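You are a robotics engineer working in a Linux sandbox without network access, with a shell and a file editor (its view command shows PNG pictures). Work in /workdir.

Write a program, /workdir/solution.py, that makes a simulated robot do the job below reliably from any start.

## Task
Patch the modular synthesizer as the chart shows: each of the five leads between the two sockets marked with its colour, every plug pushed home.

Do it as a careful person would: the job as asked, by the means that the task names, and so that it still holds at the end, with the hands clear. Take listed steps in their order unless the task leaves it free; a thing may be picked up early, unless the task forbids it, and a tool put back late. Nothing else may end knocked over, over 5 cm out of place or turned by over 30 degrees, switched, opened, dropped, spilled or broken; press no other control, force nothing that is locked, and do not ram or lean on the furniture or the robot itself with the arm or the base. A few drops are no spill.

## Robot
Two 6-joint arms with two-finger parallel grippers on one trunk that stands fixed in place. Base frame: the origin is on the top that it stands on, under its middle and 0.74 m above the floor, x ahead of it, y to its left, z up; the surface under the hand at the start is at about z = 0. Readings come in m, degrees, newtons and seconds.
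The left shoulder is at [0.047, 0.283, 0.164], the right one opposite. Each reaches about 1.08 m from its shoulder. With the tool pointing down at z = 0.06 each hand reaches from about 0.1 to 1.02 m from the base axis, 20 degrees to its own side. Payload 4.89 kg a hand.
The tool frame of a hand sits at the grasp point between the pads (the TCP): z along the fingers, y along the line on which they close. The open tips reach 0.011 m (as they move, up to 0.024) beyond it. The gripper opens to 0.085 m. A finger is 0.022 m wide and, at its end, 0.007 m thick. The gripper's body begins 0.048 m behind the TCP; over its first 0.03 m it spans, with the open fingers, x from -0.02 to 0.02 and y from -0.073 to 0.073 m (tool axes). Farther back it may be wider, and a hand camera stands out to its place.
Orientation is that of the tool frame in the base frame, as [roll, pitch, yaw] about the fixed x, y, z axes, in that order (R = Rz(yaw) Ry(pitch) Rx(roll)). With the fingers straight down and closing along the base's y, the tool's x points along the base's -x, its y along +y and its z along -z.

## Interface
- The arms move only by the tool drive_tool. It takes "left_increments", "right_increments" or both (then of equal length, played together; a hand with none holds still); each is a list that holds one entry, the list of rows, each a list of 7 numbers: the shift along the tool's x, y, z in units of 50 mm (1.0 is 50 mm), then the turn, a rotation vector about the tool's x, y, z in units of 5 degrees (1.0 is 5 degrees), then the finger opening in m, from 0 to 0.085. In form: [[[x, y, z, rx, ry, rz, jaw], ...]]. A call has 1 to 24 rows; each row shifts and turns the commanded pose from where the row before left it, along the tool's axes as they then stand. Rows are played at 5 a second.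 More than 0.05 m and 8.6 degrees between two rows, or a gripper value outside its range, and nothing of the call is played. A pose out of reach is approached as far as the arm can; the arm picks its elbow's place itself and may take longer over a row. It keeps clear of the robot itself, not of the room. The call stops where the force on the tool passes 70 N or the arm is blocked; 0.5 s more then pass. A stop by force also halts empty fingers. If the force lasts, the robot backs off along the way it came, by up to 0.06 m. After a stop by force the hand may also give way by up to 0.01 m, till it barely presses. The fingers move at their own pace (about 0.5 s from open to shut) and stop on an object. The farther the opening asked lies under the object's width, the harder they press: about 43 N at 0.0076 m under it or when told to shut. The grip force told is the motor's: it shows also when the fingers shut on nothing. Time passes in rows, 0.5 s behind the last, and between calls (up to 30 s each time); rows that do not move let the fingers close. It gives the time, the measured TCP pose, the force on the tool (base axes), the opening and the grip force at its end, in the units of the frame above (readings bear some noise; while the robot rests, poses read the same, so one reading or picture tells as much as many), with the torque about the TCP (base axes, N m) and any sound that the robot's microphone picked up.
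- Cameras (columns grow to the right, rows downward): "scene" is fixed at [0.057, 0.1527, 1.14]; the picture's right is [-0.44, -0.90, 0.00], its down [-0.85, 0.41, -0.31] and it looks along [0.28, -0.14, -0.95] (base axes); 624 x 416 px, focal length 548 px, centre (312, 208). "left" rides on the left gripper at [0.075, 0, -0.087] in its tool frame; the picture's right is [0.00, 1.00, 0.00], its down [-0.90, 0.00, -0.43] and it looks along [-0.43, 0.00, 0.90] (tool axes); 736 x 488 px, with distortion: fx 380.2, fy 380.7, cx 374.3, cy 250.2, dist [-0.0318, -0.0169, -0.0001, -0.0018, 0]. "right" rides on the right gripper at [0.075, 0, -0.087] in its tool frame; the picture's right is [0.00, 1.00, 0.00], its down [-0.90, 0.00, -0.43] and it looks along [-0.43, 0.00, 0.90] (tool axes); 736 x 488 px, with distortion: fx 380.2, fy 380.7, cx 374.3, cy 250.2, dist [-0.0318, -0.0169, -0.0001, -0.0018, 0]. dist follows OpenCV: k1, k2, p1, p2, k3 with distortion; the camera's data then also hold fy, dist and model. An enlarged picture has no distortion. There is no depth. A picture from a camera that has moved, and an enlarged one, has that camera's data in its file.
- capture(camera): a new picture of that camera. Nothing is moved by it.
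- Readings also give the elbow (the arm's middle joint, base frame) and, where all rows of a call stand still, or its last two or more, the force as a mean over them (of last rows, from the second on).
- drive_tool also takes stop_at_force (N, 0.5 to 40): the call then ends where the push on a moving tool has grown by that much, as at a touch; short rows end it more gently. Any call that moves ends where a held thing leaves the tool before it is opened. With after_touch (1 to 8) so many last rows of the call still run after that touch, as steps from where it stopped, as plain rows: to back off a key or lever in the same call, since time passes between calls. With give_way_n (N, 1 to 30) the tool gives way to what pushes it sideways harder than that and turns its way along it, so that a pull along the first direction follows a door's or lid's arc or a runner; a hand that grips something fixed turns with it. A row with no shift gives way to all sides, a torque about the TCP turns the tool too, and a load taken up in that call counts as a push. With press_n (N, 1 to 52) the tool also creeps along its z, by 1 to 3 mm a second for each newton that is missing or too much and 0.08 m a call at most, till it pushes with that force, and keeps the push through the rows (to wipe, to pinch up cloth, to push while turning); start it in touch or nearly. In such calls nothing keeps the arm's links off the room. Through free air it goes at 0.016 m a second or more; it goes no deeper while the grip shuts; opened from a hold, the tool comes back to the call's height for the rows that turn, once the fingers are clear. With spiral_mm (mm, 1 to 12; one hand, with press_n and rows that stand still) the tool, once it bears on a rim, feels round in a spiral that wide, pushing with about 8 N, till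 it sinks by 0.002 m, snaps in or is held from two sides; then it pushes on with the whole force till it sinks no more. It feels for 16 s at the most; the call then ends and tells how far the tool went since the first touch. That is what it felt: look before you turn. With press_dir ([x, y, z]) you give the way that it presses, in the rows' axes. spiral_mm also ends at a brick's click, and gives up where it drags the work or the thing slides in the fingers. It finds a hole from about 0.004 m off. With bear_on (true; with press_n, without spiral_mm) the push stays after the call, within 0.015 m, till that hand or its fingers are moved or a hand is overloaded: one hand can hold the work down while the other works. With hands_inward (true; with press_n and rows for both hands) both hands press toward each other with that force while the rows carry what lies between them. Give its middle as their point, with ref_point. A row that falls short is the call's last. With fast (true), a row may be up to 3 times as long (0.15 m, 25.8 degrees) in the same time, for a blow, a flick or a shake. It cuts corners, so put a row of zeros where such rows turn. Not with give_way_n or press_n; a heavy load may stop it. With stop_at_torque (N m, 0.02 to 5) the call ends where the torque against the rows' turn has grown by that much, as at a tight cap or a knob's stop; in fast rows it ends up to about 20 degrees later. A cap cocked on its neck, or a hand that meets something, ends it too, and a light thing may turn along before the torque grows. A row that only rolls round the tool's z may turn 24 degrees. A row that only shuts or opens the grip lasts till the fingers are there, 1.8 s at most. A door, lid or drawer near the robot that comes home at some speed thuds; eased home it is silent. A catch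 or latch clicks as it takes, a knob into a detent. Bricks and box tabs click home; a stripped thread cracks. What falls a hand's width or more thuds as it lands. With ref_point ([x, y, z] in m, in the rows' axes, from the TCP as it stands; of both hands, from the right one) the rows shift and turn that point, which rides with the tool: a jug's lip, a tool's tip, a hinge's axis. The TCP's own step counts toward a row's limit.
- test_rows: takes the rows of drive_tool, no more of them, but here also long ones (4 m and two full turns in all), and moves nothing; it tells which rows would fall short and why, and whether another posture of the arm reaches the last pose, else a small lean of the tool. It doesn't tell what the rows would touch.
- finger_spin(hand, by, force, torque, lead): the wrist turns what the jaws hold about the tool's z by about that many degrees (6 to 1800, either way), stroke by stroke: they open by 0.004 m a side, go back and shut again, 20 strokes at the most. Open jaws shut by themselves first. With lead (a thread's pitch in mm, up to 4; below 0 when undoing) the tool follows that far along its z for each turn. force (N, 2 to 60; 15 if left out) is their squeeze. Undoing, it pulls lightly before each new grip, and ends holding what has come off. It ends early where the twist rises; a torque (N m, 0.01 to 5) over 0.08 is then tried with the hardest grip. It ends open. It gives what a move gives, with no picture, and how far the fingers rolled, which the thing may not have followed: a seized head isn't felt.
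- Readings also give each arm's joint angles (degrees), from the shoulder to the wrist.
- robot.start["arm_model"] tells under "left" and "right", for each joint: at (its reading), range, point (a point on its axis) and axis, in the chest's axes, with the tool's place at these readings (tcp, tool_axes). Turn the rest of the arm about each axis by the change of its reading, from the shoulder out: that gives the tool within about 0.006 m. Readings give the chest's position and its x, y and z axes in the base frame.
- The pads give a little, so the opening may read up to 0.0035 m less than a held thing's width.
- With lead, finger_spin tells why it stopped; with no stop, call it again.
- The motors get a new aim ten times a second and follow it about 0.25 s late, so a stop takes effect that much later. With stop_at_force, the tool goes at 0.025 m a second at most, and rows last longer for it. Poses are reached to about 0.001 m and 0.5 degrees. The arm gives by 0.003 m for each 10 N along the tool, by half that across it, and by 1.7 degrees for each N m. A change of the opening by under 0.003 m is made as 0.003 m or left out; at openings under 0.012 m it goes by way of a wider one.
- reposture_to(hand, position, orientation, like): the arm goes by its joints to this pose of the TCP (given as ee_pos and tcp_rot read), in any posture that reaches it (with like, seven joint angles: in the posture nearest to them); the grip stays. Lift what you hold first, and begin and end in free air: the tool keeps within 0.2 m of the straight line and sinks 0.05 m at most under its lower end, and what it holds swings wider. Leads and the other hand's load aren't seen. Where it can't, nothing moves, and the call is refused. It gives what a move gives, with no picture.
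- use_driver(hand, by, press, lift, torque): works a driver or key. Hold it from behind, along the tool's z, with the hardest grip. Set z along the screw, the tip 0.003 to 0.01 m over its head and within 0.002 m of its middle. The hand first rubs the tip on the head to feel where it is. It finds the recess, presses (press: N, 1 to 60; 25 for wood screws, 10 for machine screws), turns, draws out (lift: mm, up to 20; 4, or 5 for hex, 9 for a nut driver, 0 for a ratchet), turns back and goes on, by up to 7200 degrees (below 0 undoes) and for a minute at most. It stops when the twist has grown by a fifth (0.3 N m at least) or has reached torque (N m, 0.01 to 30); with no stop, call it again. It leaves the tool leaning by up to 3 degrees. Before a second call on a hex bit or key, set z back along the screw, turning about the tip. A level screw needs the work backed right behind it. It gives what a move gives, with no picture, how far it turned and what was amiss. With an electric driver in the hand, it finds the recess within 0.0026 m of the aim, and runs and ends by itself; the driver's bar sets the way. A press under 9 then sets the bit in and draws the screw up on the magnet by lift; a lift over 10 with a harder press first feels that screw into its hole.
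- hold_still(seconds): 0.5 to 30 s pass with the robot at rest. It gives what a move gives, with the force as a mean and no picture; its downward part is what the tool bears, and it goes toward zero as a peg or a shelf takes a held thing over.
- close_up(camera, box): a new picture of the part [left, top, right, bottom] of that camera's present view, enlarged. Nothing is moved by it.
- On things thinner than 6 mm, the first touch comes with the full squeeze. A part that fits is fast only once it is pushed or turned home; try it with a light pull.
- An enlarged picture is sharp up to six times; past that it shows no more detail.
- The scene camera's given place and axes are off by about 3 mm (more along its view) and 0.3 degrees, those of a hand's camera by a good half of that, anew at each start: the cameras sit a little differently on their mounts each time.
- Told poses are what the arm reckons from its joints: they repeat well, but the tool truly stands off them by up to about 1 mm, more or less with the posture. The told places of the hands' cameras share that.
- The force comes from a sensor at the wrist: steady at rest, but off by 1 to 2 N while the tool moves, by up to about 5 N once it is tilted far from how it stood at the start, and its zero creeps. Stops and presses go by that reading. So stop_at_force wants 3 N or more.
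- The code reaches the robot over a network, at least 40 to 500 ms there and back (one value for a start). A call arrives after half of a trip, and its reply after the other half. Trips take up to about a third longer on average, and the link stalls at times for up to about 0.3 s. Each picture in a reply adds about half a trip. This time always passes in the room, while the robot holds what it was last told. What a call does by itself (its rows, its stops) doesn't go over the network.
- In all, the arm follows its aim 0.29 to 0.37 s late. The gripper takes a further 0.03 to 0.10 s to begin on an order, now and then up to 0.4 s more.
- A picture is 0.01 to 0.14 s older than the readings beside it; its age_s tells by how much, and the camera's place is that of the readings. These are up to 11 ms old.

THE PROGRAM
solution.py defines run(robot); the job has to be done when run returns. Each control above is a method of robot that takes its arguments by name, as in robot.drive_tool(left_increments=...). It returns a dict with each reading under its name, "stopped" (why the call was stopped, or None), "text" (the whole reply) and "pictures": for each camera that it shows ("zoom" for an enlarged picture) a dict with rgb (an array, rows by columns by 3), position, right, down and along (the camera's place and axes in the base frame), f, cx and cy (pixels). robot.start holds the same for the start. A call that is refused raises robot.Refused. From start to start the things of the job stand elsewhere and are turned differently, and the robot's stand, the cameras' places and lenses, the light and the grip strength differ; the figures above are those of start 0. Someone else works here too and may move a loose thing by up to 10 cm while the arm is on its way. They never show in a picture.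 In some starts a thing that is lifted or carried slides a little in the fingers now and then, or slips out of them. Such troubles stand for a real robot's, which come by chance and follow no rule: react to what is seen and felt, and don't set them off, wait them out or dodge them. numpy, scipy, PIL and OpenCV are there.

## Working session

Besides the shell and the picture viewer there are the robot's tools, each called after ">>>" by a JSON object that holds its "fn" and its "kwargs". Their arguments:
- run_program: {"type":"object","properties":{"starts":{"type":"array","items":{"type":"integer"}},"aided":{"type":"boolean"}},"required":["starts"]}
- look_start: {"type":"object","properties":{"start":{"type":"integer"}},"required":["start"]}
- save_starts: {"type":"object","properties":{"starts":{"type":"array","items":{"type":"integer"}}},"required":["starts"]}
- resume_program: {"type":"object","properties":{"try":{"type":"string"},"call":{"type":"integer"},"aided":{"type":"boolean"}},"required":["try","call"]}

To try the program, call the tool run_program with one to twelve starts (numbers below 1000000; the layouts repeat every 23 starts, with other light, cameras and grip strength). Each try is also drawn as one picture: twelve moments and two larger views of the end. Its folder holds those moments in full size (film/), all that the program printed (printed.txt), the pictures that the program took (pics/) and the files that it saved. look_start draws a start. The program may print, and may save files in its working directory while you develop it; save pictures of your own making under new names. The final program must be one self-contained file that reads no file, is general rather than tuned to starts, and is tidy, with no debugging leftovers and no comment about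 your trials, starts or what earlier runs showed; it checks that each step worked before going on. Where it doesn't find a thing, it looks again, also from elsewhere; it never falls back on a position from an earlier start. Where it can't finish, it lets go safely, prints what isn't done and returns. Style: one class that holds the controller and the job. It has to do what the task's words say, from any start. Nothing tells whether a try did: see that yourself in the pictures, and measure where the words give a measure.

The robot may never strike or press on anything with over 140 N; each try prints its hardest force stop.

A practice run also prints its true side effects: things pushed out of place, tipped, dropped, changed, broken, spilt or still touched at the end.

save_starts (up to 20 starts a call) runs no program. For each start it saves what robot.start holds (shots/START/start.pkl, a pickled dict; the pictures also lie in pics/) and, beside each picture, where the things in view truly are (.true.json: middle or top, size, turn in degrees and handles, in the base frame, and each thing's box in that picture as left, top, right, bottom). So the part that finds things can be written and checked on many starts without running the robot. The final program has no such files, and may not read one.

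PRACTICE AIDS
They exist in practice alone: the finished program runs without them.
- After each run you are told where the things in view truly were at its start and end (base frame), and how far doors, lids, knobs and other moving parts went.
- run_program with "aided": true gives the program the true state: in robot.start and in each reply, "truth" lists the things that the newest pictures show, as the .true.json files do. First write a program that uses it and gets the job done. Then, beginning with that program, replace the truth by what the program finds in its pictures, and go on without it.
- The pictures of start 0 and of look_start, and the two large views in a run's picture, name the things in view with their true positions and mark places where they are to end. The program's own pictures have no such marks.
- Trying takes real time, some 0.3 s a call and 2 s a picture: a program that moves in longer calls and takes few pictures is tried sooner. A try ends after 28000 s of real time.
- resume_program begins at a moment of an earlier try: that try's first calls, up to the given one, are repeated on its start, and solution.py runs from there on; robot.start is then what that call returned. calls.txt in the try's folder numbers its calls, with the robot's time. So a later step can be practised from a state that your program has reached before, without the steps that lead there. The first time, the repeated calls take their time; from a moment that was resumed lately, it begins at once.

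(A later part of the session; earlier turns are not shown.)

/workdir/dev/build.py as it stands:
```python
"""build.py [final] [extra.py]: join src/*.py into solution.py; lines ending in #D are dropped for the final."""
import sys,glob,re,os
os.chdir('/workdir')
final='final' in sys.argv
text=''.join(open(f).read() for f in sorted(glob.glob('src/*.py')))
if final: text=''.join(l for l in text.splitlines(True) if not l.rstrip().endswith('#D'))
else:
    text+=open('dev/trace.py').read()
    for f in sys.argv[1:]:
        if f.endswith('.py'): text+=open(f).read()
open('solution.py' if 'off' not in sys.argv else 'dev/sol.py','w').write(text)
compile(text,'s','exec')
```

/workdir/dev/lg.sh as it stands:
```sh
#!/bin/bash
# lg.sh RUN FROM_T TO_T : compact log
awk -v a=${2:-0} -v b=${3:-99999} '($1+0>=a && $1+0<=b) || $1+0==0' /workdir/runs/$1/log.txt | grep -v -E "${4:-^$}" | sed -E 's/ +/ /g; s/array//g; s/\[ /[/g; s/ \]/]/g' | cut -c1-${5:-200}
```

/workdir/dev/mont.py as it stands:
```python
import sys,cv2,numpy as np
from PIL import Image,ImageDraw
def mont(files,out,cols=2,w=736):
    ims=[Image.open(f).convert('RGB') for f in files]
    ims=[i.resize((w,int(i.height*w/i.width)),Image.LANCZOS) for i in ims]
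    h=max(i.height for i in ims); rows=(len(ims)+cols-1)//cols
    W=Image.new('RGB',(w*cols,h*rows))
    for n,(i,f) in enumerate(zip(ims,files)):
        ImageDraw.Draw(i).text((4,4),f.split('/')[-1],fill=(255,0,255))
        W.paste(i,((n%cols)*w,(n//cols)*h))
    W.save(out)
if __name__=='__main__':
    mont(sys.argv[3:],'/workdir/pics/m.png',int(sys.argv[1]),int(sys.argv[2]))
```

```bash
cd /workdir && for d in runs/022_start*; do echo "== $d"; grep -h "pushed" $d/log.txt | cut -c1-150; done | awk '{print}' | head -150
```

```text
== runs/022_start23
 160.6 pushed 9:0 11:3 13:4 16:3 17:8 18:15 20:20 24:13 27:14 30:14* 30:24* 39.400
 277.7 pushed 9:0 11:3 14:4 16:3 17:8 19:12 20:17 24:12 27:12 30:13* 30:21* 38.400
 425.1 pushed 9:0 10:5 13:5 16:5 17:11 18:16 19:23 24:15 27:16 29:17* 30:26* 39.000
 549.0 pushed 10:0 12:3 15:3 17:3 18:7 19:11 20:16 25:12 29:11 30:13* 30:22* 38.900
 694.9 pushed 9:0 10:3 14:1 16:5 17:7 18:14 22:11 25:10 28:10* 28:17* 29:24* 38.900
 828.6 pushed 9:0 11:3 14:3 16:3 18:6 20:9 23:10 26:9 29:9* 30:13* 30:20* 30:26* 38.400
 972.7 pushed 9:0 10:3 13:5 15:5 17:7 19:14 20:19 24:15 26:15 29:15* 30:22* 38.500
1097.5 pushed 9:0 11:2 14:3 16:2 18:7 19:10 22:11 25:10 28:9* 29:16* 29:22* 39.100
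1262.9 pushed 9:0 11:6 14:5 16:6 17:10 18:17 19:22 24:16 27:16 30:16* 30:25* 38.700
1383.3 pushed 9:0 11:3 14:2 17:3 18:8 19:11 23:10 26:9 29:10* 30:16* 30:24* 38.500
== runs/022_start24
 516.9 pushed 8:0 8:8 11:11 15:7 18:4 23:10 24:-3 25:-1 26:-2 28:6 28:-1 30:31 R 20:3 21:13 21:25 21:35 R 20:-3 21:10 21:22 21:32 21:42 R 20:-2 20:13 
 690.8 pushed 9:0 11:2 13:4 16:3 17:7 18:12 22:12 27:7 28:9 30:13* 30:19* 30:26* 37.600
 809.9 pushed 9:0 10:3 13:4 15:5 17:7 19:12 20:17 23:14 26:14 29:15* 30:19* 30:27* 37.900
1003.9 pushed 9:0 11:1 14:2 17:3 19:6 21:9 23:8 25:10 26:16 27:22 28:29 R 26:-1 27:16 27:23 28:30 29:36 R 27:0 28:18 28:26 29:31 30:38 36:28 36:36 39:
1134.0 pushed 9:0 12:2 13:6 16:5 18:6 19:10 21:15 24:14 27:16 29:16 31:19* 31:26* 38.100
1302.4 pushed 9:0 10:5 13:6 16:6 17:10 18:16 19:22 23:17 26:18 29:18* 30:25* 37.700
1414.6 pushed 9:0 11:2 13:4 16:4 18:8 20:11 23:9 26:9 29:9 31:13* 31:18* 31:25* 37.600
1554.5 pushed 10:0 12:3 14:4 16:4 18:8 20:12 22:14 25:14 29:12 30:14* 30:23* 37.300
1683.5 pushed 9:0 11:1 13:5 16:4 18:4 20:10 21:16 24:15 26:15 29:14 31:17* 31:25* 37.000
1849.3 pushed 10:0 11:3 14:4 17:3 18:7 19:13 21:18 26:12 29:13 30:15* 30:24* 37.800
1984.4 pushed 9:0 11:3 14:2 17:4 18:8 19:12 22:11 25:12 28:11* 29:17* 29:23* 37.800
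== runs/022_start25
 179.2 pushed 8:0 8:6 9:15 9:23 10:31 19:13 22:13 25:12 28:12 30:16* 30:24* 44.500
 307.7 pushed 8:0 11:0 13:4 16:3 18:4 19:9 21:12 24:10 28:9 30:11* 31:15* 31:22* 44.600
 460.8 pushed 10:0 12:3 14:4 17:4 19:9 20:12 23:12 26:12 29:12 30:14* 30:23* 44.500
 593.9 pushed 9:0 12:1 14:4 16:4 18:6 20:10 21:14 25:13 26:15 31:13* 31:20* 31:27* 44.100
 759.2 pushed 9:0 10:5 11:10 11:18 11:26 19:14 20:20 24:15 27:15 30:14* 30:22* 44.100
 878.2 pushed 9:0 11:4 12:7 16:5 17:9 19:12 20:17 25:13 27:14 30:13* 30:21* 44.800
1026.3 pushed 9:0 9:7 11:11 15:9 16:11 18:14 19:20 23:16 26:16 29:17* 29:26* 44.700
1163.7 pushed 8:0 11:0 12:4 15:7 17:6 18:11 20:16 21:19 26:14 27:18 31:16* 31:24* 45.100
1317.6 pushed 7:0 9:5 13:4 14:7 15:10 16:18 20:14 24:13 26:13* 27:19* 27:26* 44.400
1447.8 pushed 9:0 11:2 14:4 17:4 18:7 21:10 23:11 25:11 28:10 31:12* 31:19* 31:26* 44.300
== runs/022_start26
 174.0 pushed 9:0 11:3 13:5 16:3 18:9 19:14 22:14 25:14 28:14 29:18* 29:28* 40.700
 295.3 pushed 9:0 10:3 13:3 15:4 16:9 19:12 22:10 25:9 28:9* 29:13* 29:19* 29:26* 41.000
 448.1 pushed 10:0 11:2 14:3 16:3 18:7 19:11 23:12 26:12 28:12* 30:15* 30:24* 40.500
 577.8 pushed 9:0 10:4 12:4 16:4 17:10 18:13 20:14 23:15 26:13 29:17* 29:23* 40.800
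 720.7 pushed 9:0 11:5 12:8 16:5 17:10 18:14 19:19 23:18 26:18 29:18* 30:21* 40.700
 847.5 pushed 9:0 11:4 12:8 16:4 18:10 18:15 19:19 24:15 27:16 29:16* 30:22* 40.900
1018.2 pushed 9:0 11:2 15:2 17:3 18:8 21:9 23:10 26:10 29:10* 29:18* 29:25* 40.800
1158.0 pushed 9:0 11:5 13:4 17:7 18:10 18:17 19:21 24:16 27:16 30:19* 30:26* 40.700
1310.0 pushed 8:0 11:2 14:1 16:4 17:8 20:10 22:10 25:10 28:12* 28:17* 28:25* 40.900
1439.8 pushed 9:0 11:3 13:4 16:4 17:8 18:13 21:14 23:15 26:16 29:16* 29:22* 41.600
== runs/022_start27
 161.6 pushed 9:0 11:2 14:3 16:3 18:7 20:9 24:9 26:8 29:9* 29:16* 29:22* 39.200
 274.4 pushed 9:0 10:3 13:5 16:5 17:10 19:11 21:12 25:12 27:13 30:14* 30:19* 30:25* 38.900
 415.7 pushed 8:0 10:3 12:3 16:4 17:9 18:14 20:15 23:15 26:15 29:14* 29:21* 38.700
 537.5 pushed 9:0 11:3 14:3 16:4 17:9 19:14 19:18 24:16 26:15 29:15* 29:23* 39.000
 675.6 pushed 9:0 11:2 14:2 16:2 18:7 20:9 23:9 26:9 29:9* 29:16* 29:25* 38.800
 789.7 pushed 9:0 11:3 14:4 17:4 19:8 20:12 24:10 27:9 30:10* 30:18* 30:23* 38.900
 945.0 pushed 9:0 10:4 14:3 16:3 17:7 19:13 22:11 24:11 27:12* 29:16* 29:25* 38.700
1065.6 pushed 9:0 11:2 14:2 17:3 18:6 20:9 22:9 25:9 29:9* 30:16* 30:22* 38.500
1221.0 pushed 9:0 10:3 13:3 16:4 17:9 18:15 22:13 24:14 27:13* 29:18* 29:24* 38.100
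1339.1 pushed 10:0 11:3 14:2 17:3 18:9 18:13 20:18 25:12 28:13 30:15* 30:24* 39.300
== runs/022_start28
 177.5 pushed 9:0 11:4 14:4 17:4 18:9 19:14 22:13 25:13 29:13* 30:16* 30:24* 37.000
 332.9 pushed 9:0 10:3 11:7 15:6 17:8 18:14 19:17 20:21 25:18 28:17 30:18* 30:25* 36.300
 487.2 pushed 9:0 11:5 13:5 17:3 18:9 19:15 19:21 24:16 26:16 29:18* 30:26* 36.900
 628.0 pushed 9:0 11:2 14:4 17:4 17:9 19:13 23:9 26:9 28:12* 30:16* 30:22* 36.700
 762.9 pushed 10:0 11:4 12:9 16:6 18:9 19:13 20:17 23:17 26:17 28:16 31:20* 31:26* 36.900
 890.6 pushed 9:0 11:2 14:2 17:2 18:6 21:8 24:8 27:8 29:8* 29:16* 30:22* 36.400
1062.2 pushed 9:0 10:3 12:8 15:7 17:8 18:15 19:19 23:16 26:17 29:17* 30:23* 37.100
1198.7 pushed 9:0 11:4 14:4 17:6 18:9 18:13 20:18 24:15 27:14 30:15* 30:22* 37.300
1384.5 pushed 10:0 11:4 13:9 17:6 18:10 19:15 20:20 21:26 R 21:0 21:16 21:24 27:15 30:16* 31:21* 36.700
1508.6 pushed 9:0 11:2 13:4 16:5 17:8 19:10 21:14 24:14 28:14 30:15* 30:23* 37.100
== runs/022_start29
 160.2 pushed 8:0 8:6 10:10 11:18 11:24 17:16 18:19 23:16 25:15 29:15* 29:24* 43.000
 351.7 pushed 9:0 11:4 12:6 16:5 18:6 19:10 20:15 23:15 26:14 29:13* 30:17* 30:24* 43.200
 518.5 pushed 9:0 11:2 15:1 17:2 18:7 20:10 23:10 27:10 29:8* 30:16* 30:26* 42.000
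 681.0 pushed 9:0 11:3 12:6 16:5 18:8 18:13 19:18 22:16 26:17 29:18* 30:21* 43.300
 817.1 pushed 9:0 11:3 12:7 16:5 17:10 19:14 20:18 24:14 28:14 29:17* 30:21* 43.100
 919.3 pushed 9:0 11:2 13:3 16:4 18:8 19:10 22:12 24:12 28:11 30:14* 30:21* 42.600
1076.0 pushed 9:0 9:6 11:7 14:6 16:11 17:13 20:13 25:11 27:13* 28:19* 28:27* 42.500
1203.2 pushed 9:0 11:4 12:4 16:3 17:8 18:13 19:18 24:15 26:14 29:17* 29:23* 43.000
1439.8 pushed 9:0 11:2 14:4 17:4 19:6 20:11 22:13 25:12 27:14 31:14* 31:20* 31:26* 43.200
1572.3 pushed 8:0 9:4 13:2 15:6 16:10 17:15 21:12 24:12 27:12* 27:18* 27:26* 42.900
== runs/022_start30
 176.6 pushed 9:0 12:2 15:1 16:7 19:10 21:12 23:11 26:11 29:11* 29:20* 29:28* 40.000
 306.0 pushed 9:0 11:4 13:5 16:5 17:7 18:12 19:16 23:15 26:15 29:15* 30:20* 39.700
 463.2 pushed 9:0 11:2 14:2 16:4 18:8 20:10 24:8 26:8 29:11* 29:19* 29:27* 40.100
 604.8 pushed 9:0 10:3 13:6 15:6 17:8 19:13 20:17 24:14 26:15 30:16* 30:23* 40.200
 782.5 pushed 8:0 11:2 13:5 16:4 17:8 19:10 22:12 25:11 27:12 30:14* 30:22* 39.700
 901.4 pushed 9:0 11:2 14:2 17:4 18:9 20:12 23:9 26:10 29:11* 29:15* 29:23* 39.000
1071.9 pushed 9:0 10:5 13:5 16:4 17:9 18:15 20:15 24:16 26:16 28:19* 29:26* 40.000
1208.3 pushed 7:0 10:1 11:6 14:6 17:6 18:11 20:15 24:12 27:10 29:12* 30:21* 39.900
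1363.5 pushed 9:0 11:4 14:4 16:4 18:7 19:10 24:10 26:10 29:10* 29:19* 29:26* 39.900
1492.7 pushed 9:0 11:3 13:3 16:4 17:9 19:12 22:12 26:10 28:10* 29:13* 29:21* 39.700
== runs/022_start31
 189.5 pushed 10:0 12:4 13:6 17:5 18:8 19:13 21:16 25:15 28:13 31:14* 31:23* 38.500
 324.3 pushed 9:0 11:2 14:4 16:6 18:7 19:11 20:16 23:16 26:16 28:17 30:19* 30:26* 38.600
 485.1 pushed 9:0 11:2 14:2 17:2 18:7 20:12 23:9 26:9 28:10* 29:16* 29:23* 38.800
 627.0 pushed 9:0 10:4 12:8 15:7 17:9 18:14 19:19 20:23 26:17 29:17* 30:23* 38.400
 784.6 pushed 8:0 10:4 12:8 16:6 17:9 18:15 19:19 22:18 25:18 28:18 30:21* 39.100
 914.2 pushed 10:0 11:4 14:4 16:4 17:7 19:12 20:16 23:15 26:15 30:15* 30:19* 30:25* 38.300
1085.1 pushed 9:0 11:1 13:5 15:7 18:8 18:14 21:16 24:15 27:12 30:11* 31:16* 31:25* 39.200
1226.8 pushed 10:0 11:4 13:5 16:5 18:9 19:13 20:16 24:16 27:14 30:14* 30:22* 38.700
1780.5 pushed 8:0 9:6 11:10 15:-1 18:-7 19:17 21:-5 21:-2 25:-8 26:22 27:2 30:-14 30:0 32:-7 33:-2 33:22 33:0 33:2 33:10 33:26 R 32:-4 33:5 33:12 33:1
2033.8 pushed 9:0 11:3 12:8 16:4 18:8 19:13 20:20 24:16 27:15 30:17* 31:24* 39.100
2196.6 pushed 9:0 11:2 15:2 17:2 18:6 21:7 24:7 27:7 30:8* 30:14* 30:22* 38.700
== runs/022_start32
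 190.1 pushed 7:0 7:4 9:10 9:17 9:25 16:15 18:16 21:17 24:17 28:17* 29:21* 39.300
 315.3 pushed 9:0 11:4 14:4 16:4 17:10 19:12 20:16 25:11 28:10 30:14* 30:20* 30:26* 39.000
 476.0 pushed 9:0 11:2 13:4 16:5 17:9 19:13 22:15 24:14 27:14 30:15* 30:24* 38.800
 612.4 pushed 9:0 11:3 13:5 16:4 17:9 19:13 20:15 23:15 26:15 29:15* 30:21* 39.000
 754.6 pushed 9:0 11:2 13:4 17:4 18:8 19:11 22:12 25:12 27:12 30:14* 30:20* 30:25* 39.200
 883.4 pushed 8:0 10:2 12:5 15:4 17:5 18:10 19:16 20:20 24:17 27:16 30:16* 30:24* 38.800
1248.7 pushed 9:0 12:4 14:4 17:4 19:7 19:12 22:12 25:14 27:14 30:14* 30:20* 30:26* 38.500
1400.8 pushed 8:0 10:3 13:3 15:6 17:9 18:13 21:12 24:10 28:10* 28:17* 28:25* 38.900
1539.5 pushed 10:0 11:3 14:4 17:3 18:7 20:9 23:11 25:11 30:9* 30:12* 31:19* 31:26* 39.200
1699.1 pushed 9:0 11:3 13:6 16:6 18:10 19:13 21:17 23:16 27:15 30:16* 30:24* 38.400
1832.6 pushed 9:0 11:4 13:5 16:5 18:10 19:14 21:16 24:16 27:16 30:16* 30:24* 39.000
== runs/022_start33
 156.5 pushed 9:0 11:3 14:3 16:4 18:9 19:12 23:12 25:11 28:12* 29:19* 29:24* 28.900
 261.1 pushed 10:0 11:3 14:4 16:3 18:7 19:10 22:9 25:10 29:8* 30:13* 30:20* 29.100
 401.8 pushed 9:0 12:0 14:1 16:5 18:8 20:8 24:7 26:7 28:11* 28:19* 29:26* 29.200
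 524.8 pushed 9:0 11:4 14:5 16:4 18:8 19:14 21:15 23:15 26:15 30:14* 30:21* 28.100
 658.7 pushed 9:0 11:3 15:2 17:4 18:7 19:11 22:10 25:10 29:10* 30:15* 30:22* 29.200
 765.5 pushed 9:0 10:3 13:4 16:4 17:9 18:13 19:17 23:14 27:14 29:14* 29:21* 29.000
 918.9 pushed 10:0 12:2 14:2 17:3 18:7 21:9 23:10 27:9 29:10* 29:18* 29:25* 29.400
1046.7 pushed 9:0 11:4 14:4 17:4 18:8 19:13 23:13 26:13 28:13 30:15* 30:22* 28.900
1181.8 pushed 9:0 10:3 14:2 16:4 17:8 18:12 22:10 24:10 28:10* 29:15* 29:22* 28.200
1306.5 pushed 9:0 11:3 14:4 16:4 17:10 19:15 22:13 25:12 28:12* 29:17* 29:26* 28.800
== runs/022_start34
 191.0 pushed 9:0 11:4 13:2 16:3 17:10 18:15 22:12 24:14 28:13* 29:18* 30:24* 41.100
 322.6 pushed 9:0 10:3 12:7 15:7 18:7 18:14 20:16 21:21 26:15 30:13* 30:19* 30:26* 41.300
 494.0 pushed 8:0 9:5 13:3 16:3 16:9 18:14 22:10 24:10 28:10* 29:19* 29:24* 41.000
 640.0 pushed 9:0 11:1 14:0 16:3 18:8 20:9 23:9 27:7* 28:10* 28:18* 28:26* 40.200
 807.6 pushed 8:0 9:6 10:10 13:10 13:15 17:15 20:14 23:14 25:16 28:16* 28:26* 40.300
 942.4 pushed 8:0 11:1 14:1 16:4 17:9 18:13 23:9 25:10 28:10* 28:17* 28:23* 40.900
1114.0 pushed 9:0 11:2 14:3 17:3 18:6 19:11 22:12 25:12 28:12 30:13* 30:21* 41.200
1258.0 pushed 9:0 11:2 13:3 16:4 17:8 19:12 23:10 26:10 27:12 30:13* 30:20* 41.100
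1431.3 pushed 9:0 11:4 14:4 16:5 17:11 20:12 22:13 26:9 29:9* 30:16* 30:24* 40.300
1574.9 pushed 9:0 11:2 14:2 16:3 18:6 20:8 23:8 27:8 29:10* 29:16* 29:24* 40.900
```

```bash
cd /workdir && dev/lg.sh 022_start24 240 480 ' at |cand|STOP|chest|joints allow' 200 | head -80; echo ......;  dev/lg.sh 022_start24 830 1005 ' at |cand|STOP|chest|joints allow' 200; 
```

```text
 242.5 probe -1.700 1.500 [0.24 0.54 -0.57]
 247.3 probe -1.700 -1.500 [0.42 0.27 -0.57]
 252.3 probe -6.700 0.000 [0.58 -0.63 -1.43]
 257.7 probe 13.300 0.000 [-0.31 0.03 -0.86]
 260.8 snap v021_r
 260.8 hold (0.77, 13, ([-0.97, 0.47, -0.24]), ([-0., 0., 0.]))
 266.2 probe 1.300 0.000 [0.41 -0.08 -0.24]
 270.9 probe 3.300 0.000 [-0.34 -0.39 -0.7]
 275.6 probe -0.700 0.000 [0.28 -0.27 0.17]
 280.5 probe 5.300 0.000 [0.28 -0.31 -1.26]
 285.5 probe 2.300 1.500 [-0.26 0.59 -0.65]
 290.5 probe 2.300 -1.500 [-0.06 -0.01 -0.55]
 295.2 probe 7.300 0.000 [-0.76 -0.17 -1.66]
 300.0 probe 0.300 1.500 [0.24 0.3 -0.27]
 304.8 probe 0.300 -1.500 [0. 0.55 -0.32]
 309.5 probe -2.700 0.000 [-0.1 0.02 -0.05]
 314.6 probe 4.300 1.500 [0.19 0.46 -0.92]
 319.5 probe 4.300 -1.500 [-0.11 -0.35 -0.93]
 324.5 probe 9.300 0.000 [-0.55 0.08 -2.35]
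 329.8 probe -4.700 0.000 [0.1 0.22 -1.23]
 335.0 probe 6.300 1.500 [-0.07 -0.37 -1.34]
 339.9 probe 6.300 -1.500 [0.55 -0.32 -1.45]
 345.0 probe 11.300 0.000 [0.11 -0.11 -2.79]
 349.8 probe -1.700 1.500 [-0. 0.01 -0.23]
 354.6 probe -1.700 -1.500 [-0.07 0.24 -0.19]
 359.8 probe -6.700 0.000 [0.58 -1.07 -1.8]
 365.4 probe 13.300 0.000 [-0.05 -0.17 -2.99]
 368.7 snap v022_r
 368.7 hold (0.70, 11, ([-0.95, 0.32, 0.22]), ([-0., -0., 0.]))
 374.2 probe 1.300 0.000 [0.11 0.06 -3.26]
 378.9 probe 3.300 0.000 [-0.16 0.22 -0.45]
 383.9 probe -0.700 0.000 [0.2 -0.32 0.7]
 388.6 probe 5.300 0.000 [-0.61 0.31 -1.84]
 393.6 probe 2.300 1.500 [-0.04 0.1 -0.88]
 398.4 probe 2.300 -1.500 [0.09 -0.48 -0.77]
 403.2 probe 7.300 0.000 [-0.16 -0.21 -2.9]
 408.1 probe 0.300 1.500 [0.15 0.33 -0.31]
 412.9 probe 0.300 -1.500 [-0.13 -0. -0.1]
 417.8 probe -2.700 0.000 [-0.09 0.52 0.93]
 422.9 probe 4.300 1.500 [0.82 -0.93 -2.47]
 428.0 probe 4.300 -1.500 [-0.2 -0.01 -2.65]
 433.5 probe 9.300 0.000 [-0.43 0.22 -4.9]
 438.7 probe -4.700 0.000 [-0.13 0.12 0.31]
 444.1 probe 6.300 1.500 [-0.18 -0.22 -3.74]
 449.2 probe 6.300 -1.500 [-0.16 0.54 -3.77]
 454.6 probe 11.300 0.000 [0.14 0.06 -6.24]
 459.5 probe -1.700 1.500 [0.01 0.14 -0.67]
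 464.3 probe -1.700 -1.500 [0.24 0.25 -0.71]
 469.1 probe -6.700 0.000 [-0.11 0.38 0.28]
 475.0 probe 13.300 0.000 [0.36 -0.12 -7.71]
......
 832.8 order [(0.17, 'red'), (0.53, 'yellow'), (0.0, 'green'), (0.44, 'blue')]
 832.8 choices [(-0.08, 'left', ([526., 236., 7.])), (0.1, 'left', ([578., 261., 7.])), (1.16, 'right', ([526., 236., 7.])), (0.92, 'right', ([578., 261., 7.]))]
 841.2 snap v039_l
 843.2 snap v040_l
 843.2 choices [(-0.08, 'left', ([525., 237., 7.])), (0.1, 'left', ([578., 263., 7.]))]
 843.2 PICK left green [525.49 237.27 7.] [0.43 -0.9 0.]
 847.2 grip 0.000 0.030 [0. 0. 1.] [0. -0. -1.]
 848.9 snap v041_l
 848.9 still (0.85, 22, ([0.96, -1.73, 0.14]))
 854.1 down [0.15 0.13 -1.17] stopped in row 6 (left hand): the force on the tool changed by as much as was asked; the commanded pose now lies on the row's line, as far along as the tool got
 855.4 jaw left 0.000 0.006 35.700 [0.6 0.3 1.3]
 869.6 meeting 0.723
 869.6 HANDOVER left [499.65 250.46 230.06] [-0. 0.85 -0.52]
 874.8 snap v042_r
 877.0 snap v043_r
 877.0 seen (1.0, 19, ([2.27, -0.53, 1.48]), ([-0. , -0. , 0.02]))
 882.6 jaw right 0.000 0.014 37.700 [1.5 -1.2 1.]
 883.8 jaw left 0.030 0.030 0.200 [0.1 1.2 0.1]
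 925.4 LAY 0.132 2 [0.77 -0.64 0.] 1.000
 947.0 INSERT right green 2 [386.16 -162.27 60.4] [0.77 -0.64 0.]
 951.1 snap v044_r
 951.1 hold (0.82, 13, ([0.06, 0.38, 0.18]), ([0.01, 0.01, -0.]))
 957.0 probe 1.300 0.000 [0.79 -0.65 -9.]
 977.7 jaw right 0.019 0.019 0.000 [-0.4 -0.1 -0.6]
 979.6 jaw right 0.000 0.014 35.300 [-0.8 -0.3 -0.3]
 992.7 jaw right 0.019 0.018 0.000 [0.4 0.5 0.4]
 994.8 jaw right 0.000 0.014 33.700 [-0.2 0.2 0.7]
1003.9 pushed 9:0 11:1 14:2 17:3 19:6 21:9 23:8 25:10 26:16 27:22 28:29 R 26:-1 27:16 27:23 28:30 29:36 R 27:0 28:18 28:26 29:31 30:38 36:28 36:36 39:3* 33.600
```

```bash
cd /workdir && dev/lg.sh 022_start31 1230 1730 ' at |cand|STOP|chest|joints allow' 200 | head -90; for d in runs/022_start*; do echo -n "${d##*start}: "; awk '/INSERT/{if(n)printf "%d ",n; n=0} /probe/{n++} END{print n}' $d/log.txt; done
```

```text
1230.1 jaw right 0.028 0.028 0.000 [0. -1.2 -0.9]
1232.9 snap v078_r
1232.9 standing 7 (1.0, 26, 6, ([0.4 , -0.08, -1.03]))
1243.7 order [(0.0, 'yellow')]
1243.7 choices [(-0.13, 'left', ([385., 258., 7.])), (0.28, 'left', ([338., 252., 7.])), (0.13, 'right', ([385., 258., 7.])), (0.35, 'right', ([338., 252., 7.]))]
1254.8 snap v079_l
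1257.2 snap v080_l
1257.2 choices [(-0.13, 'left', ([384., 259., 7.])), (0.28, 'left', ([337., 253., 7.]))]
1257.2 PICK left yellow [384.03 258.92 7.] [0.12 -0.99 0.]
1264.7 grip 0.000 0.030 [0. 0. 1.] [0. -0. -1.]
1267.7 snap v081_l
1267.7 still (0.96, 25, ([0.75, -1.13, 0.17]))
1274.7 down [0.48 -0.08 -0.86] stopped in row 6 (left hand): the force on the tool changed by as much as was asked; the commanded pose now lies on the row's line, as far along as the tool got
1276.2 jaw left 0.000 0.006 37.100 [0. -1.8 1.5]
1294.6 meeting 0.558
1294.6 HANDOVER left [349.99 249.84 229.85] [0. 0.85 -0.52]
1299.6 snap v082_r
1302.2 snap v083_r
1302.2 seen (1.0, 22, ([2.31, -0.04, -0.09]), ([-0., 0., 0.]))
1308.8 jaw right 0.000 0.014 39.100 [0.3 -4. -0.6]
1310.2 jaw left 0.030 0.030 0.100 [-0.6 -0.7 -1.8]
1352.3 LAY 0.000 4 [-0.34 -0.94 0.] -1.000
1374.7 INSERT right yellow 4 [386.87 -88.71 60.78] [-0.34 -0.94 0.]
1378.9 snap v084_r
1378.9 hold (0.88, 15, ([-0.08, -0.69, -0.03]), ([0.01, -0. , -0.]))
1385.5 probe 1.300 0.000 [0.29 0.09 -6.2]
1390.6 probe 3.300 0.000 [0.11 0.29 4.34]
1396.2 probe -0.700 0.000 [-0.13 -0. 1.45]
1401.5 probe 5.300 0.000 [0.61 0.66 -0.98]
1407.1 probe 2.300 1.500 [0.29 -0.02 -1.12]
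1413.0 probe 2.300 -1.500 [-1.14 0.22 -4.61]
1418.5 probe 7.300 0.000 [0.28 -0.11 -0.03]
1424.0 probe 0.300 1.500 [-0.28 -0.03 0.16]
1429.6 probe 0.300 -1.500 [-0.8 -0.26 -1.3]
1435.2 probe -2.700 0.000 [0.22 0.15 -0.16]
1440.8 probe 4.300 1.500 [0.81 0.62 -1.34]
1446.5 probe 4.300 -1.500 [-0.24 0.71 -1.94]
1452.0 probe 9.300 0.000 [-0.44 0.1 -0.36]
1457.8 probe -4.700 0.000 [0.35 0.08 -0.42]
1463.4 probe 6.300 1.500 [0.31 0.4 -0.48]
1468.9 probe 6.300 -1.500 [0.39 0.84 -0.89]
1474.5 probe 11.300 0.000 [0.28 0.24 -0.7]
1480.1 probe -1.700 1.500 [0.3 0.06 -0.31]
1485.4 probe -1.700 -1.500 [-0.31 0.19 -0.32]
1491.2 probe -6.700 0.000 [-0.54 -0.06 -1.16]
1497.2 probe 13.300 0.000 [-0.03 0.19 -1.17]
1500.9 snap v085_r
1500.9 hold (0.61, 10, ([-0.94, -0.45, -1.12]), ([-0., -0., 0.]))
1507.1 probe 1.300 0.000 [0.22 0.22 0.15]
1512.5 probe 3.300 0.000 [-0.07 0.64 -0.51]
1518.1 probe -0.700 0.000 [0.31 -0.07 0.32]
1523.5 probe 5.300 0.000 [-0.01 0.28 -1.34]
1529.0 probe 2.300 1.500 [-0.07 -0.13 -0.6]
1534.8 probe 2.300 -1.500 [-0.14 0.48 -0.65]
1540.1 probe 7.300 0.000 [-0.18 0.61 -1.82]
1545.5 probe 0.300 1.500 [0.03 -0.54 -0.06]
1550.8 probe 0.300 -1.500 [0.81 0.18 0.04]
1556.2 probe -2.700 0.000 [0.56 0.39 0.11]
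1561.8 probe 4.300 1.500 [-0.42 0.05 -1.24]
1567.5 probe 4.300 -1.500 [0.02 -0.61 -1.23]
1573.2 probe 9.300 0.000 [0.2 -0.09 -2.91]
1579.0 probe -4.700 0.000 [-0.66 -0.34 0.32]
1584.5 probe 6.300 1.500 [-0.14 0.22 -2.16]
1590.1 probe 6.300 -1.500 [0.25 0.38 -2.16]
1596.1 probe 11.300 0.000 [-0.21 -0.05 -4.05]
1601.8 probe -1.700 1.500 [-0.89 -0.24 -0.37]
1607.3 probe -1.700 -1.500 [0.73 -0.71 -0.17]
1612.9 probe -6.700 0.000 [0.39 0.17 -0.38]
1619.3 probe 13.300 0.000 [0.15 -0.05 -5.05]
1623.2 snap v086_r
1623.2 hold (0.41, 6, ([-1.93, -0.12, -1.48]), ([-0., -0., 0.]))
1629.7 probe 1.300 0.000 [-0.16 0. -5.43]
1635.0 probe 3.300 0.000 [0.27 0.53 -1.26]
1640.4 probe -0.700 0.000 [-0.21 0.17 0.73]
1645.8 probe 5.300 0.000 [0.22 0.06 -2.81]
1651.4 probe 2.300 1.500 [0.07 0.07 -1.14]
1656.9 probe 2.300 -1.500 [-0.21 -0.17 -1.29]
1662.8 probe 7.300 0.000 [0.26 0.06 -3.73]
1668.3 probe 0.300 1.500 [0.12 0.1 -0.51]
1673.9 probe 0.300 -1.500 [-0.06 -0.36 -0.22]
1679.2 probe -2.700 0.000 [0.27 0.09 0.61]
1685.0 probe 4.300 1.500 [0.68 0.52 -3.17]
1691.0 probe 4.300 -1.500 [-0.12 0.3 -3.11]
1697.0 probe 9.300 0.000 [0.23 0.22 -5.95]
1702.7 probe -4.700 0.000 [-0.07 -0.23 0.66]
1708.8 probe 6.300 1.500 [-0.16 -0. -5.29]
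1714.7 probe 6.300 -1.500 [0.3 -0.11 -4.99]
1720.7 probe 11.300 0.000 [-0.13 -0.14 -8.39]
23: 1 1 1 1 1 6 1 1 1 1
24: 63 12 1 1 1 4 1 1 1 1 3
25: 2 1 1 1 4 1 2 1 2 1
26: 1 1 1 1 1 3 1 3 1 1
27: 1 1 1 1 1 3 1 1 1 1
28: 1 8 1 3 1 3 6 3 1 1
29: 2 1 6 11 1 1 2 3 1 2
30: 1 1 1 3 6 1 1 1 1 1
31: 1 1 1 1 3 1 1 1 59 1 1
32: 2 1 1 1 1 1 1 2 1 1 1
33: 1 1 1 1 1 1 1 3 1 1
34: 1 1 2 2 2 2 1 1 1 1
```

```bash
cd /workdir && ls runs/022_start31 | grep -E "v08[3-7]|^s" | head -30; dev/lg.sh 022_start24 60 175 ' at |cand|STOP|chest|joints allow' 200 | head -50; python3 dev/mont.py 3 560 runs/022_start31/v084_r.jpg runs/022_start31/v085_r.jpg runs/022_start31/v086_r.jpg runs/022_start24/v020_r.jpg runs/022_start24/v021_r.jpg runs/022_start24/v022_r.jpg
```

```text
s0206.jpg
s0502.jpg
s0807.jpg
s1102.jpg
s1790.jpg
s1816.jpg
s1819.jpg
s1838.jpg
s1842.jpg
s2050.jpg
s2296.jpg
solution.py
v083_r.jpg
v083_r.pkl
v084_r.jpg
v084_r.pkl
v085_r.jpg
v085_r.pkl
v086_r.jpg
v086_r.pkl
v087_r.jpg
v087_r.pkl
 75.1 snap v013_l
 77.5 snap v014_l
 86.9 loose {'red': [([149., 82., 7.]), ([190., 106., 7.])], 'yellow': [([349., 271., 7.]), ([385., 245., 7.])], 'green': [([526., 236., 7.]), ([578., 261., 7.])], 'blue': [([178., -198., 7.]), ([224.
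 86.9 order [(0.17, 'red'), (0.7, 'yellow'), (0.49, 'green'), (0.44, 'blue'), (0.09, 'purple')]
 86.9 choices [(0.57, 'left', ([339., -321., 7.])), (0.38, 'left', ([379., -295., 7.])), (0.7, 'right', ([339., -321., 7.])), (0.8, 'right', ([379., -295., 7.]))]
 95.3 snap v015_l
 97.5 snap v016_l
 97.5 choices [(0.38, 'left', ([380., -295., 7.])), (0.57, 'left', ([340., -321., 7.]))]
 97.5 PICK left purple [380.04 -295.02 7.] [-0.55 0.84 0.]
 100.5 grip 0.000 0.030 [0. 0. 1.] [-0. 0. -1.]
 102.2 snap v017_l
 102.2 still (0.96, 25, ([-0.8 , 0.2 , 0.09]))
 107.4 down [-0.25 0.09 -1.17] stopped in row 6 (left hand): the force on the tool changed by as much as was asked; the commanded pose now lies on the row's line, as far along as the tool got
 108.7 jaw left 0.000 0.006 35.900 [0.1 0.6 0.7]
 114.6 meeting -0.223
 114.6 HANDOVER left [349.39 -299.03 228.93] [0. 0.85 -0.53]
 117.1 snap v018_r
 119.3 snap v019_r
 119.3 seen (1.0, 22, ([1.43, -0.65, 0.23]), ([0. , -0. , 0.01]))
 125.0 jaw right 0.000 0.014 37.500 [-0.6 -1.7 1.7]
 126.3 jaw left 0.030 0.030 0.000 [-0.1 1. -1.1]
 141.4 LAY 0.117 1 [0.5 -0.87 0.] 1.000
 150.6 INSERT right purple 1 [336.43 -162.24 60.4] [0.5 -0.87 0.]
 152.7 snap v020_r
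 152.7 hold (0.76, 12, ([0.51, 0.11, 0.21]), ([0.01, -0. , -0.]))
 158.1 probe 1.300 0.000 [0.39 -0.05 -1.08]
 162.9 probe 3.300 0.000 [-0.15 0.27 -1.4]
 168.0 probe -0.700 0.000 [0.22 0.05 0.07]
 172.9 probe 5.300 0.000 [-0.32 0.28 -1.97]
```

View /workdir/pics/m.png

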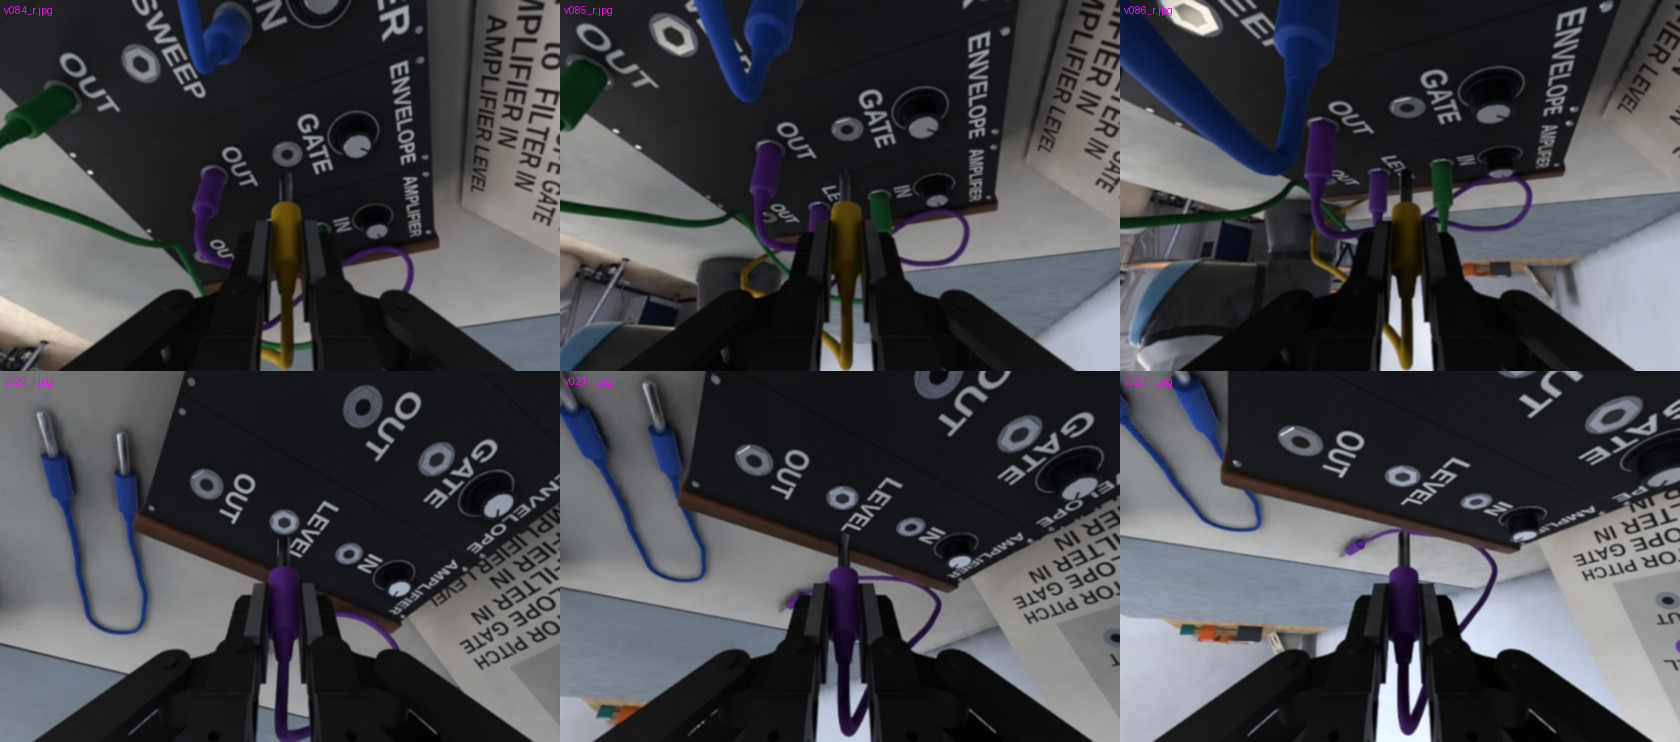

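```bash
cd /workdir && dev/lg.sh 022_start24 150 260 ' at |cand|STOP|chest|joints allow' 200 | head -50; dev/lg.sh 022_start24 540 700 ' at |cand|STOP|chest|joints allow' 200 | head -50; dev/lg.sh 022_start29 600 690 ' at |cand|STOP|chest|joints allow' 200 | head -50; grep -n "drive_tool" runs/022_start31/calls.txt | awk '$0 ~ /13[789][0-9]\./' | cut -c1-200 | head
```

```text
 150.6 INSERT right purple 1 [336.43 -162.24 60.4] [0.5 -0.87 0.]
 152.7 snap v020_r
 152.7 hold (0.76, 12, ([0.51, 0.11, 0.21]), ([0.01, -0. , -0.]))
 158.1 probe 1.300 0.000 [0.39 -0.05 -1.08]
 162.9 probe 3.300 0.000 [-0.15 0.27 -1.4]
 168.0 probe -0.700 0.000 [0.22 0.05 0.07]
 172.9 probe 5.300 0.000 [-0.32 0.28 -1.97]
 177.9 probe 2.300 1.500 [0.7 -0.02 -1.26]
 183.0 probe 2.300 -1.500 [0.14 -0.46 -1.06]
 187.8 probe 7.300 0.000 [0.39 0.08 -0.05]
 192.6 probe 0.300 1.500 [-0.38 0.38 0.18]
 197.4 probe 0.300 -1.500 [0.12 -0.31 -0.41]
 202.4 probe -2.700 0.000 [0.06 0.35 -0.34]
 207.4 probe 4.300 1.500 [0.23 0.36 -1.93]
 212.4 probe 4.300 -1.500 [-0.17 0.04 -1.63]
 217.3 probe 9.300 0.000 [-0.21 0.24 -0.45]
 222.4 probe -4.700 0.000 [0.06 -0.1 -0.75]
 227.4 probe 6.300 1.500 [0.68 -0.03 -1.22]
 232.6 probe 6.300 -1.500 [-0.27 0.31 -1.73]
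 237.5 probe 11.300 0.000 [-0.82 -0.21 -0.75]
 242.5 probe -1.700 1.500 [0.24 0.54 -0.57]
 247.3 probe -1.700 -1.500 [0.42 0.27 -0.57]
 252.3 probe -6.700 0.000 [0.58 -0.63 -1.43]
 257.7 probe 13.300 0.000 [-0.31 0.03 -0.86]
 543.4 order [(0.17, 'red'), (0.67, 'yellow'), (0.35, 'green'), (0.44, 'blue'), (0.09, 'purple')]
 543.4 choices [(3.09, 'left', ([340., -299., 15.])), (0.99, 'right', ([340., -299., 15.]))]
 551.3 snap v023_r
 553.3 snap v024_r
 553.3 choices [(0.9, 'right', ([286., -371., 7.]))]
 553.3 PICK right purple [286.19 -370.63 7.] [-0.59 -0.81 -0.]
 558.9 grip 0.227 0.030 [0. 0. 1.] [-0.1 -0.14 -0.98]
 560.8 snap v025_r
 560.8 still (0.92, 24, ([-0.52, -1.3 , 0.09]))
 566.1 down [0.69 0.09 -0.08] stopped in row 7 (right hand): the force on the tool changed by as much as was asked; the commanded pose now lies on the row's line, as far along as the tool got
 567.5 jaw right 0.000 0.006 36.700 [0.4 0.8 1.7]
 573.4 meeting -0.116
 573.4 HANDOVER right [300.13 -349.44 230.36] [-0. -0.85 -0.52]
 578.8 snap v026_l
 581.0 snap v027_l
 581.0 seen (1.0, 21, ([3.2 , 0.43, 3.24]), ([-0. , 0. , 0.02]))
 586.3 jaw left 0.000 0.014 38.100 [0.9 1.5 0.1]
 587.6 jaw right 0.030 0.030 0.200 [0.4 0.2 0.5]
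 606.5 LAY 0.429 3 [-0. -1. 0.] -1.000
 613.7 INSERT left purple 3 [336.42 -88.62 60.4] [-0. -1. 0.]
 615.8 snap v028_l
 615.8 hold (0.64, 8, ([-0.28, -0.52, -0.39]), ([-0. , -0.01, 0.]))
 621.1 probe 1.300 0.000 [0.58 0.34 -1.27]
 626.1 probe 3.300 0.000 [0.3 -0.49 -4.32]
 631.2 probe -0.700 0.000 [0.01 -0.06 -0.13]
 636.0 probe 5.300 0.000 [0.29 0.43 -1.75]
 641.2 probe 2.300 1.500 [0.82 -0.54 -1.4]
 646.3 probe 2.300 -1.500 [-0.51 -0.52 -1.62]
 651.4 probe 7.300 0.000 [0.2 0.27 -0.27]
 656.4 probe 0.300 1.500 [0.61 -0.58 -0.43]
 661.2 probe 0.300 -1.500 [-0.59 -0.13 -0.46]
 666.3 probe -2.700 0.000 [0.1 0.19 -0.25]
 671.5 probe 4.300 1.500 [0.68 -0.01 -1.56]
 677.0 probe 4.300 -1.500 [-0.64 0.19 -9.34]
 690.8 pushed 9:0 11:2 13:4 16:3 17:7 18:12 22:12 27:7 28:9 30:13* 30:19* 30:26* 37.600
 693.7 jaw left 0.028 0.028 0.100 [-0.5 0.8 0.5]
 696.4 snap v029_l
 696.4 standing 3 (1.0, 26, 6, ([-0.01, 0.04, -0.48]))
 617.8 INSERT left green 5 [287.11 -14.55 60.06] [0.26 -0.97 0.]
 621.6 snap v050_l
 621.6 hold (0.94, 15, ([-0.07, -0.04, 0.02]), ([0., -0., -0.]))
 626.2 probe 1.300 0.000 [-0.2 0.26 -1.75]
 630.2 probe 3.300 0.000 [0. -0.6 1.83]
 635.0 probe -0.700 0.000 [0.25 -0.62 -2.63]
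 639.1 probe 5.300 0.000 [0.01 -0.3 0.25]
 643.8 probe 2.300 1.500 [0.23 1.14 -2.01]
 648.2 probe 2.300 -1.500 [-0.67 0.26 -0.92]
 652.4 probe 7.300 0.000 [-0.09 0.07 -0.2]
 656.6 probe 0.300 1.500 [0.14 -0.24 0.07]
 661.1 probe 0.300 -1.500 [0.31 -0.31 0.17]
 665.7 probe -2.700 0.000 [-0.02 -0.2 -0.23]
 670.5 probe 4.300 1.500 [0.91 0.29 -9.32]
 681.0 pushed 9:0 11:3 12:6 16:5 18:8 18:13 19:18 22:16 26:17 29:18* 30:21* 43.300
 683.6 jaw left 0.028 0.028 0.000 [0.3 -0.4 0.3]
 686.1 snap v051_l
 686.1 standing 5 (1.0, 26, 6, ([-0.16, -0.03, -0.18]))
509:509 1374.7 s drive_tool
510:510 1378.9 s drive_tool
512:512 1381.2 s drive_tool
513:513 1383.1 s drive_tool
514:514 1385.5 s drive_tool
515:515 1387.2 s drive_tool
516:516 1389.1 s drive_tool
517:517 1390.6 s drive_tool
518:518 1392.5 s drive_tool
519:519 1394.3 s drive_tool
```

```bash
cd /workdir && for d in runs/022_start*; do echo -n "${d##*start}: "; awk '/probe/{last=$3","$4} /pushed/{printf "(%s) ", last}' $d/log.txt | sed 's/00//g; s/0\.0/0/g'; echo; done; head -30 runs/022_start31/calls.txt | cut -c1-200; cat dev/resume.py; cat dev/trace.py
```

```text
23: (1.3,0) (1.3,0) (1.3,0) (1.3,0) (1.3,0) (2.3,-1.5) (1.3,0) (1.3,0) (1.3,0) (1.3,0) 
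24: (13.3,0) (4.3,-1.5) (1.3,0) (1.3,0) (1.3,0) (5.3,0) (1.3,0) (1.3,0) (1.3,0) (1.3,0) (-0.7,0) 
25: (3.3,0) (1.3,0) (1.3,0) (1.3,0) (5.3,0) (1.3,0) (3.3,0) (1.3,0) (3.3,0) (1.3,0) 
26: (1.3,0) (1.3,0) (1.3,0) (1.3,0) (1.3,0) (-0.7,0) (1.3,0) (-0.7,0) (1.3,0) (1.3,0) 
27: (1.3,0) (1.3,0) (1.3,0) (1.3,0) (1.3,0) (-0.7,0) (1.3,0) (1.3,0) (1.3,0) (1.3,0) 
28: (1.3,0) (0.3,1.5) (1.3,0) (-0.7,0) (1.3,0) (-0.7,0) (2.3,-1.5) (-0.7,0) (1.3,0) (1.3,0) 
29: (3.3,0) (1.3,0) (2.3,-1.5) (4.3,1.5) (1.3,0) (1.3,0) (3.3,0) (-0.7,0) (1.3,0) (3.3,0) 
30: (1.3,0) (1.3,0) (1.3,0) (-0.7,0) (2.3,-1.5) (1.3,0) (1.3,0) (1.3,0) (1.3,0) (1.3,0) 
31: (1.3,0) (1.3,0) (1.3,0) (1.3,0) (-0.7,0) (1.3,0) (1.3,0) (1.3,0) (11.3,0) (1.3,0) (1.3,0) 
32: (3.3,0) (1.3,0) (1.3,0) (1.3,0) (1.3,0) (1.3,0) (1.3,0) (3.3,0) (1.3,0) (1.3,0) (1.3,0) 
33: (1.3,0) (1.3,0) (1.3,0) (1.3,0) (1.3,0) (1.3,0) (1.3,0) (-0.7,0) (1.3,0) (1.3,0) 
34: (1.3,0) (1.3,0) (3.3,0) (3.3,0) (3.3,0) (3.3,0) (1.3,0) (1.3,0) (1.3,0) (1.3,0) 
1 3.9 s drive_tool
2 8.3 s drive_tool
3 8.7 s capture
4 13.2 s drive_tool
5 13.6 s capture
6 17.8 s drive_tool
7 18.2 s capture
8 22.6 s drive_tool
9 22.9 s capture
10 27.4 s drive_tool
11 27.8 s capture
12 32.3 s drive_tool
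13 36.6 s drive_tool
14 37.0 s capture
15 41.5 s drive_tool
16 41.9 s capture
17 46.2 s drive_tool
18 46.6 s capture
19 50.9 s drive_tool
20 51.3 s capture
21 55.7 s drive_tool
22 56.1 s capture
23 62.6 s drive_tool
24 63.0 s capture
25 65.5 s drive_tool
26 65.9 s capture
27 73.6 s drive_tool
28 74.8 s drive_tool
29 80.8 s drive_tool
30 82.0 s drive_tool
"""resume.py RUN VIEWNUM 'python code using p' : solution.py that restores the state at that picture; prints the call number"""
import sys,glob,base64,pickle,subprocess,re,zlib
sys.path.insert(0,'/workdir/dev')
run,n,code=sys.argv[1],int(sys.argv[2]),sys.argv[3]
v,keep=pickle.load(open(glob.glob(f'/workdir/runs/{run}/v{n:03d}_*.pkl')[0],'rb'))
s=int(re.search(r'start(\d+)',run).group(1))
start=keep.pop('start',None) or {k:v for k,v in pickle.load(open(f'/workdir/shots/{s}/start.pkl','rb')).items() if k!='pictures'}
blob=base64.b64encode(zlib.compress(pickle.dumps((start,keep)))).decode()
body='\n'.join('        '+l for l in code.splitlines())
open('/tmp/res.py','w').write(f'''
def run(robot):
    import traceback,base64,zlib
    start,keep=_pickle.loads(zlib.decompress(base64.b64decode("{blob}")))
    p=Patcher(Record(start=start)); p.robot=robot; vars(p).update(keep); _N[0]={n}; _START.update(start)
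    try:
{body}
    except Exception as e: print(repr(e)[:200]); p.log(traceback.format_exc())
    print(p.filled)
''')
subprocess.run(['python3','/workdir/dev/build.py','/tmp/res.py'])
caps=[l for l in open(f'/workdir/runs/{run}/calls.txt') if 'capture' in l]
first=int(re.search(r'v(\d+)_',sorted(glob.glob(f'/workdir/runs/{run}/v*.pkl'))[0]).group(1))
print(caps[n-1][:80] if len(caps)>=n else ('rel',caps[n-first][:80]))


# ---- development only
import re as _re, pickle as _pickle, time as _time
np.set_printoptions(precision=2, suppress=True, linewidth=200)
_LOG = None
def _log(self, *a):
    global _LOG
    if _LOG is None: _LOG = open('log.txt', 'w')
    _LOG.write('%6.1f ' % self.reply['time_s'] + _re.sub(r'np\.float\d+\((-?\d+\.?\d{0,2})\d*\)', r'\1', ' '.join('%.3f' % v if isinstance(v, (float, np.floating)) else str(v) for v in a)).replace('\n ', ' ') + '\n'); _LOG.flush()
Patcher.log = _log
Patcher.dump = lambda self, view: None
_N = [0]
_START = {}
def _dump(self, view):
    if getattr(self, 'offline', False) or not hasattr(self.robot, 'capture'): return
    _N[0] += 1
    name = 'v%03d_%s' % (_N[0], view.hand[0])
    img = np.clip(view.rgb, 0, 255).astype(np.uint8)
    cv2.imwrite(name + '.jpg', img[..., ::-1], [cv2.IMWRITE_JPEG_QUALITY, 95, cv2.IMWRITE_JPEG_SAMPLING_FACTOR, cv2.IMWRITE_JPEG_SAMPLING_FACTOR_444])
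    keep = {k: v for k, v in vars(self).items() if k not in ('robot', 'shapes', 'loose', 'reply', 'arms', 'random')}
    keep['reply'] = {k: v for k, v in self.reply.items() if k not in ('pictures', 'arm_model')}
    if not _START: _START.update({k: v for k, v in self.robot.start.items() if k != 'pictures'})
    keep['start'] = _START
    keep['loose'] = {c: [Record(tip=p.tip, axis=p.axis) for p in ps] for c, ps in self.loose.items()}
    _pickle.dump((Record(**{k: v for k, v in vars(view).items() if k not in ('rgb', 'tints')}), keep), open(name + '.pkl', 'wb'))
    view.name = name
    self.log('snap', name)
Patcher.dump = _dump
def _scene(self):
    if not SCENES: return
    p = self.robot.close_up(camera='scene', box=[130, 60, 490, 400])['pictures']['zoom']
    cv2.imwrite('s%04d.jpg' % self.reply['time_s'], p['rgb'][..., ::-1])
Patcher.scene = _scene
SCENES = True
```

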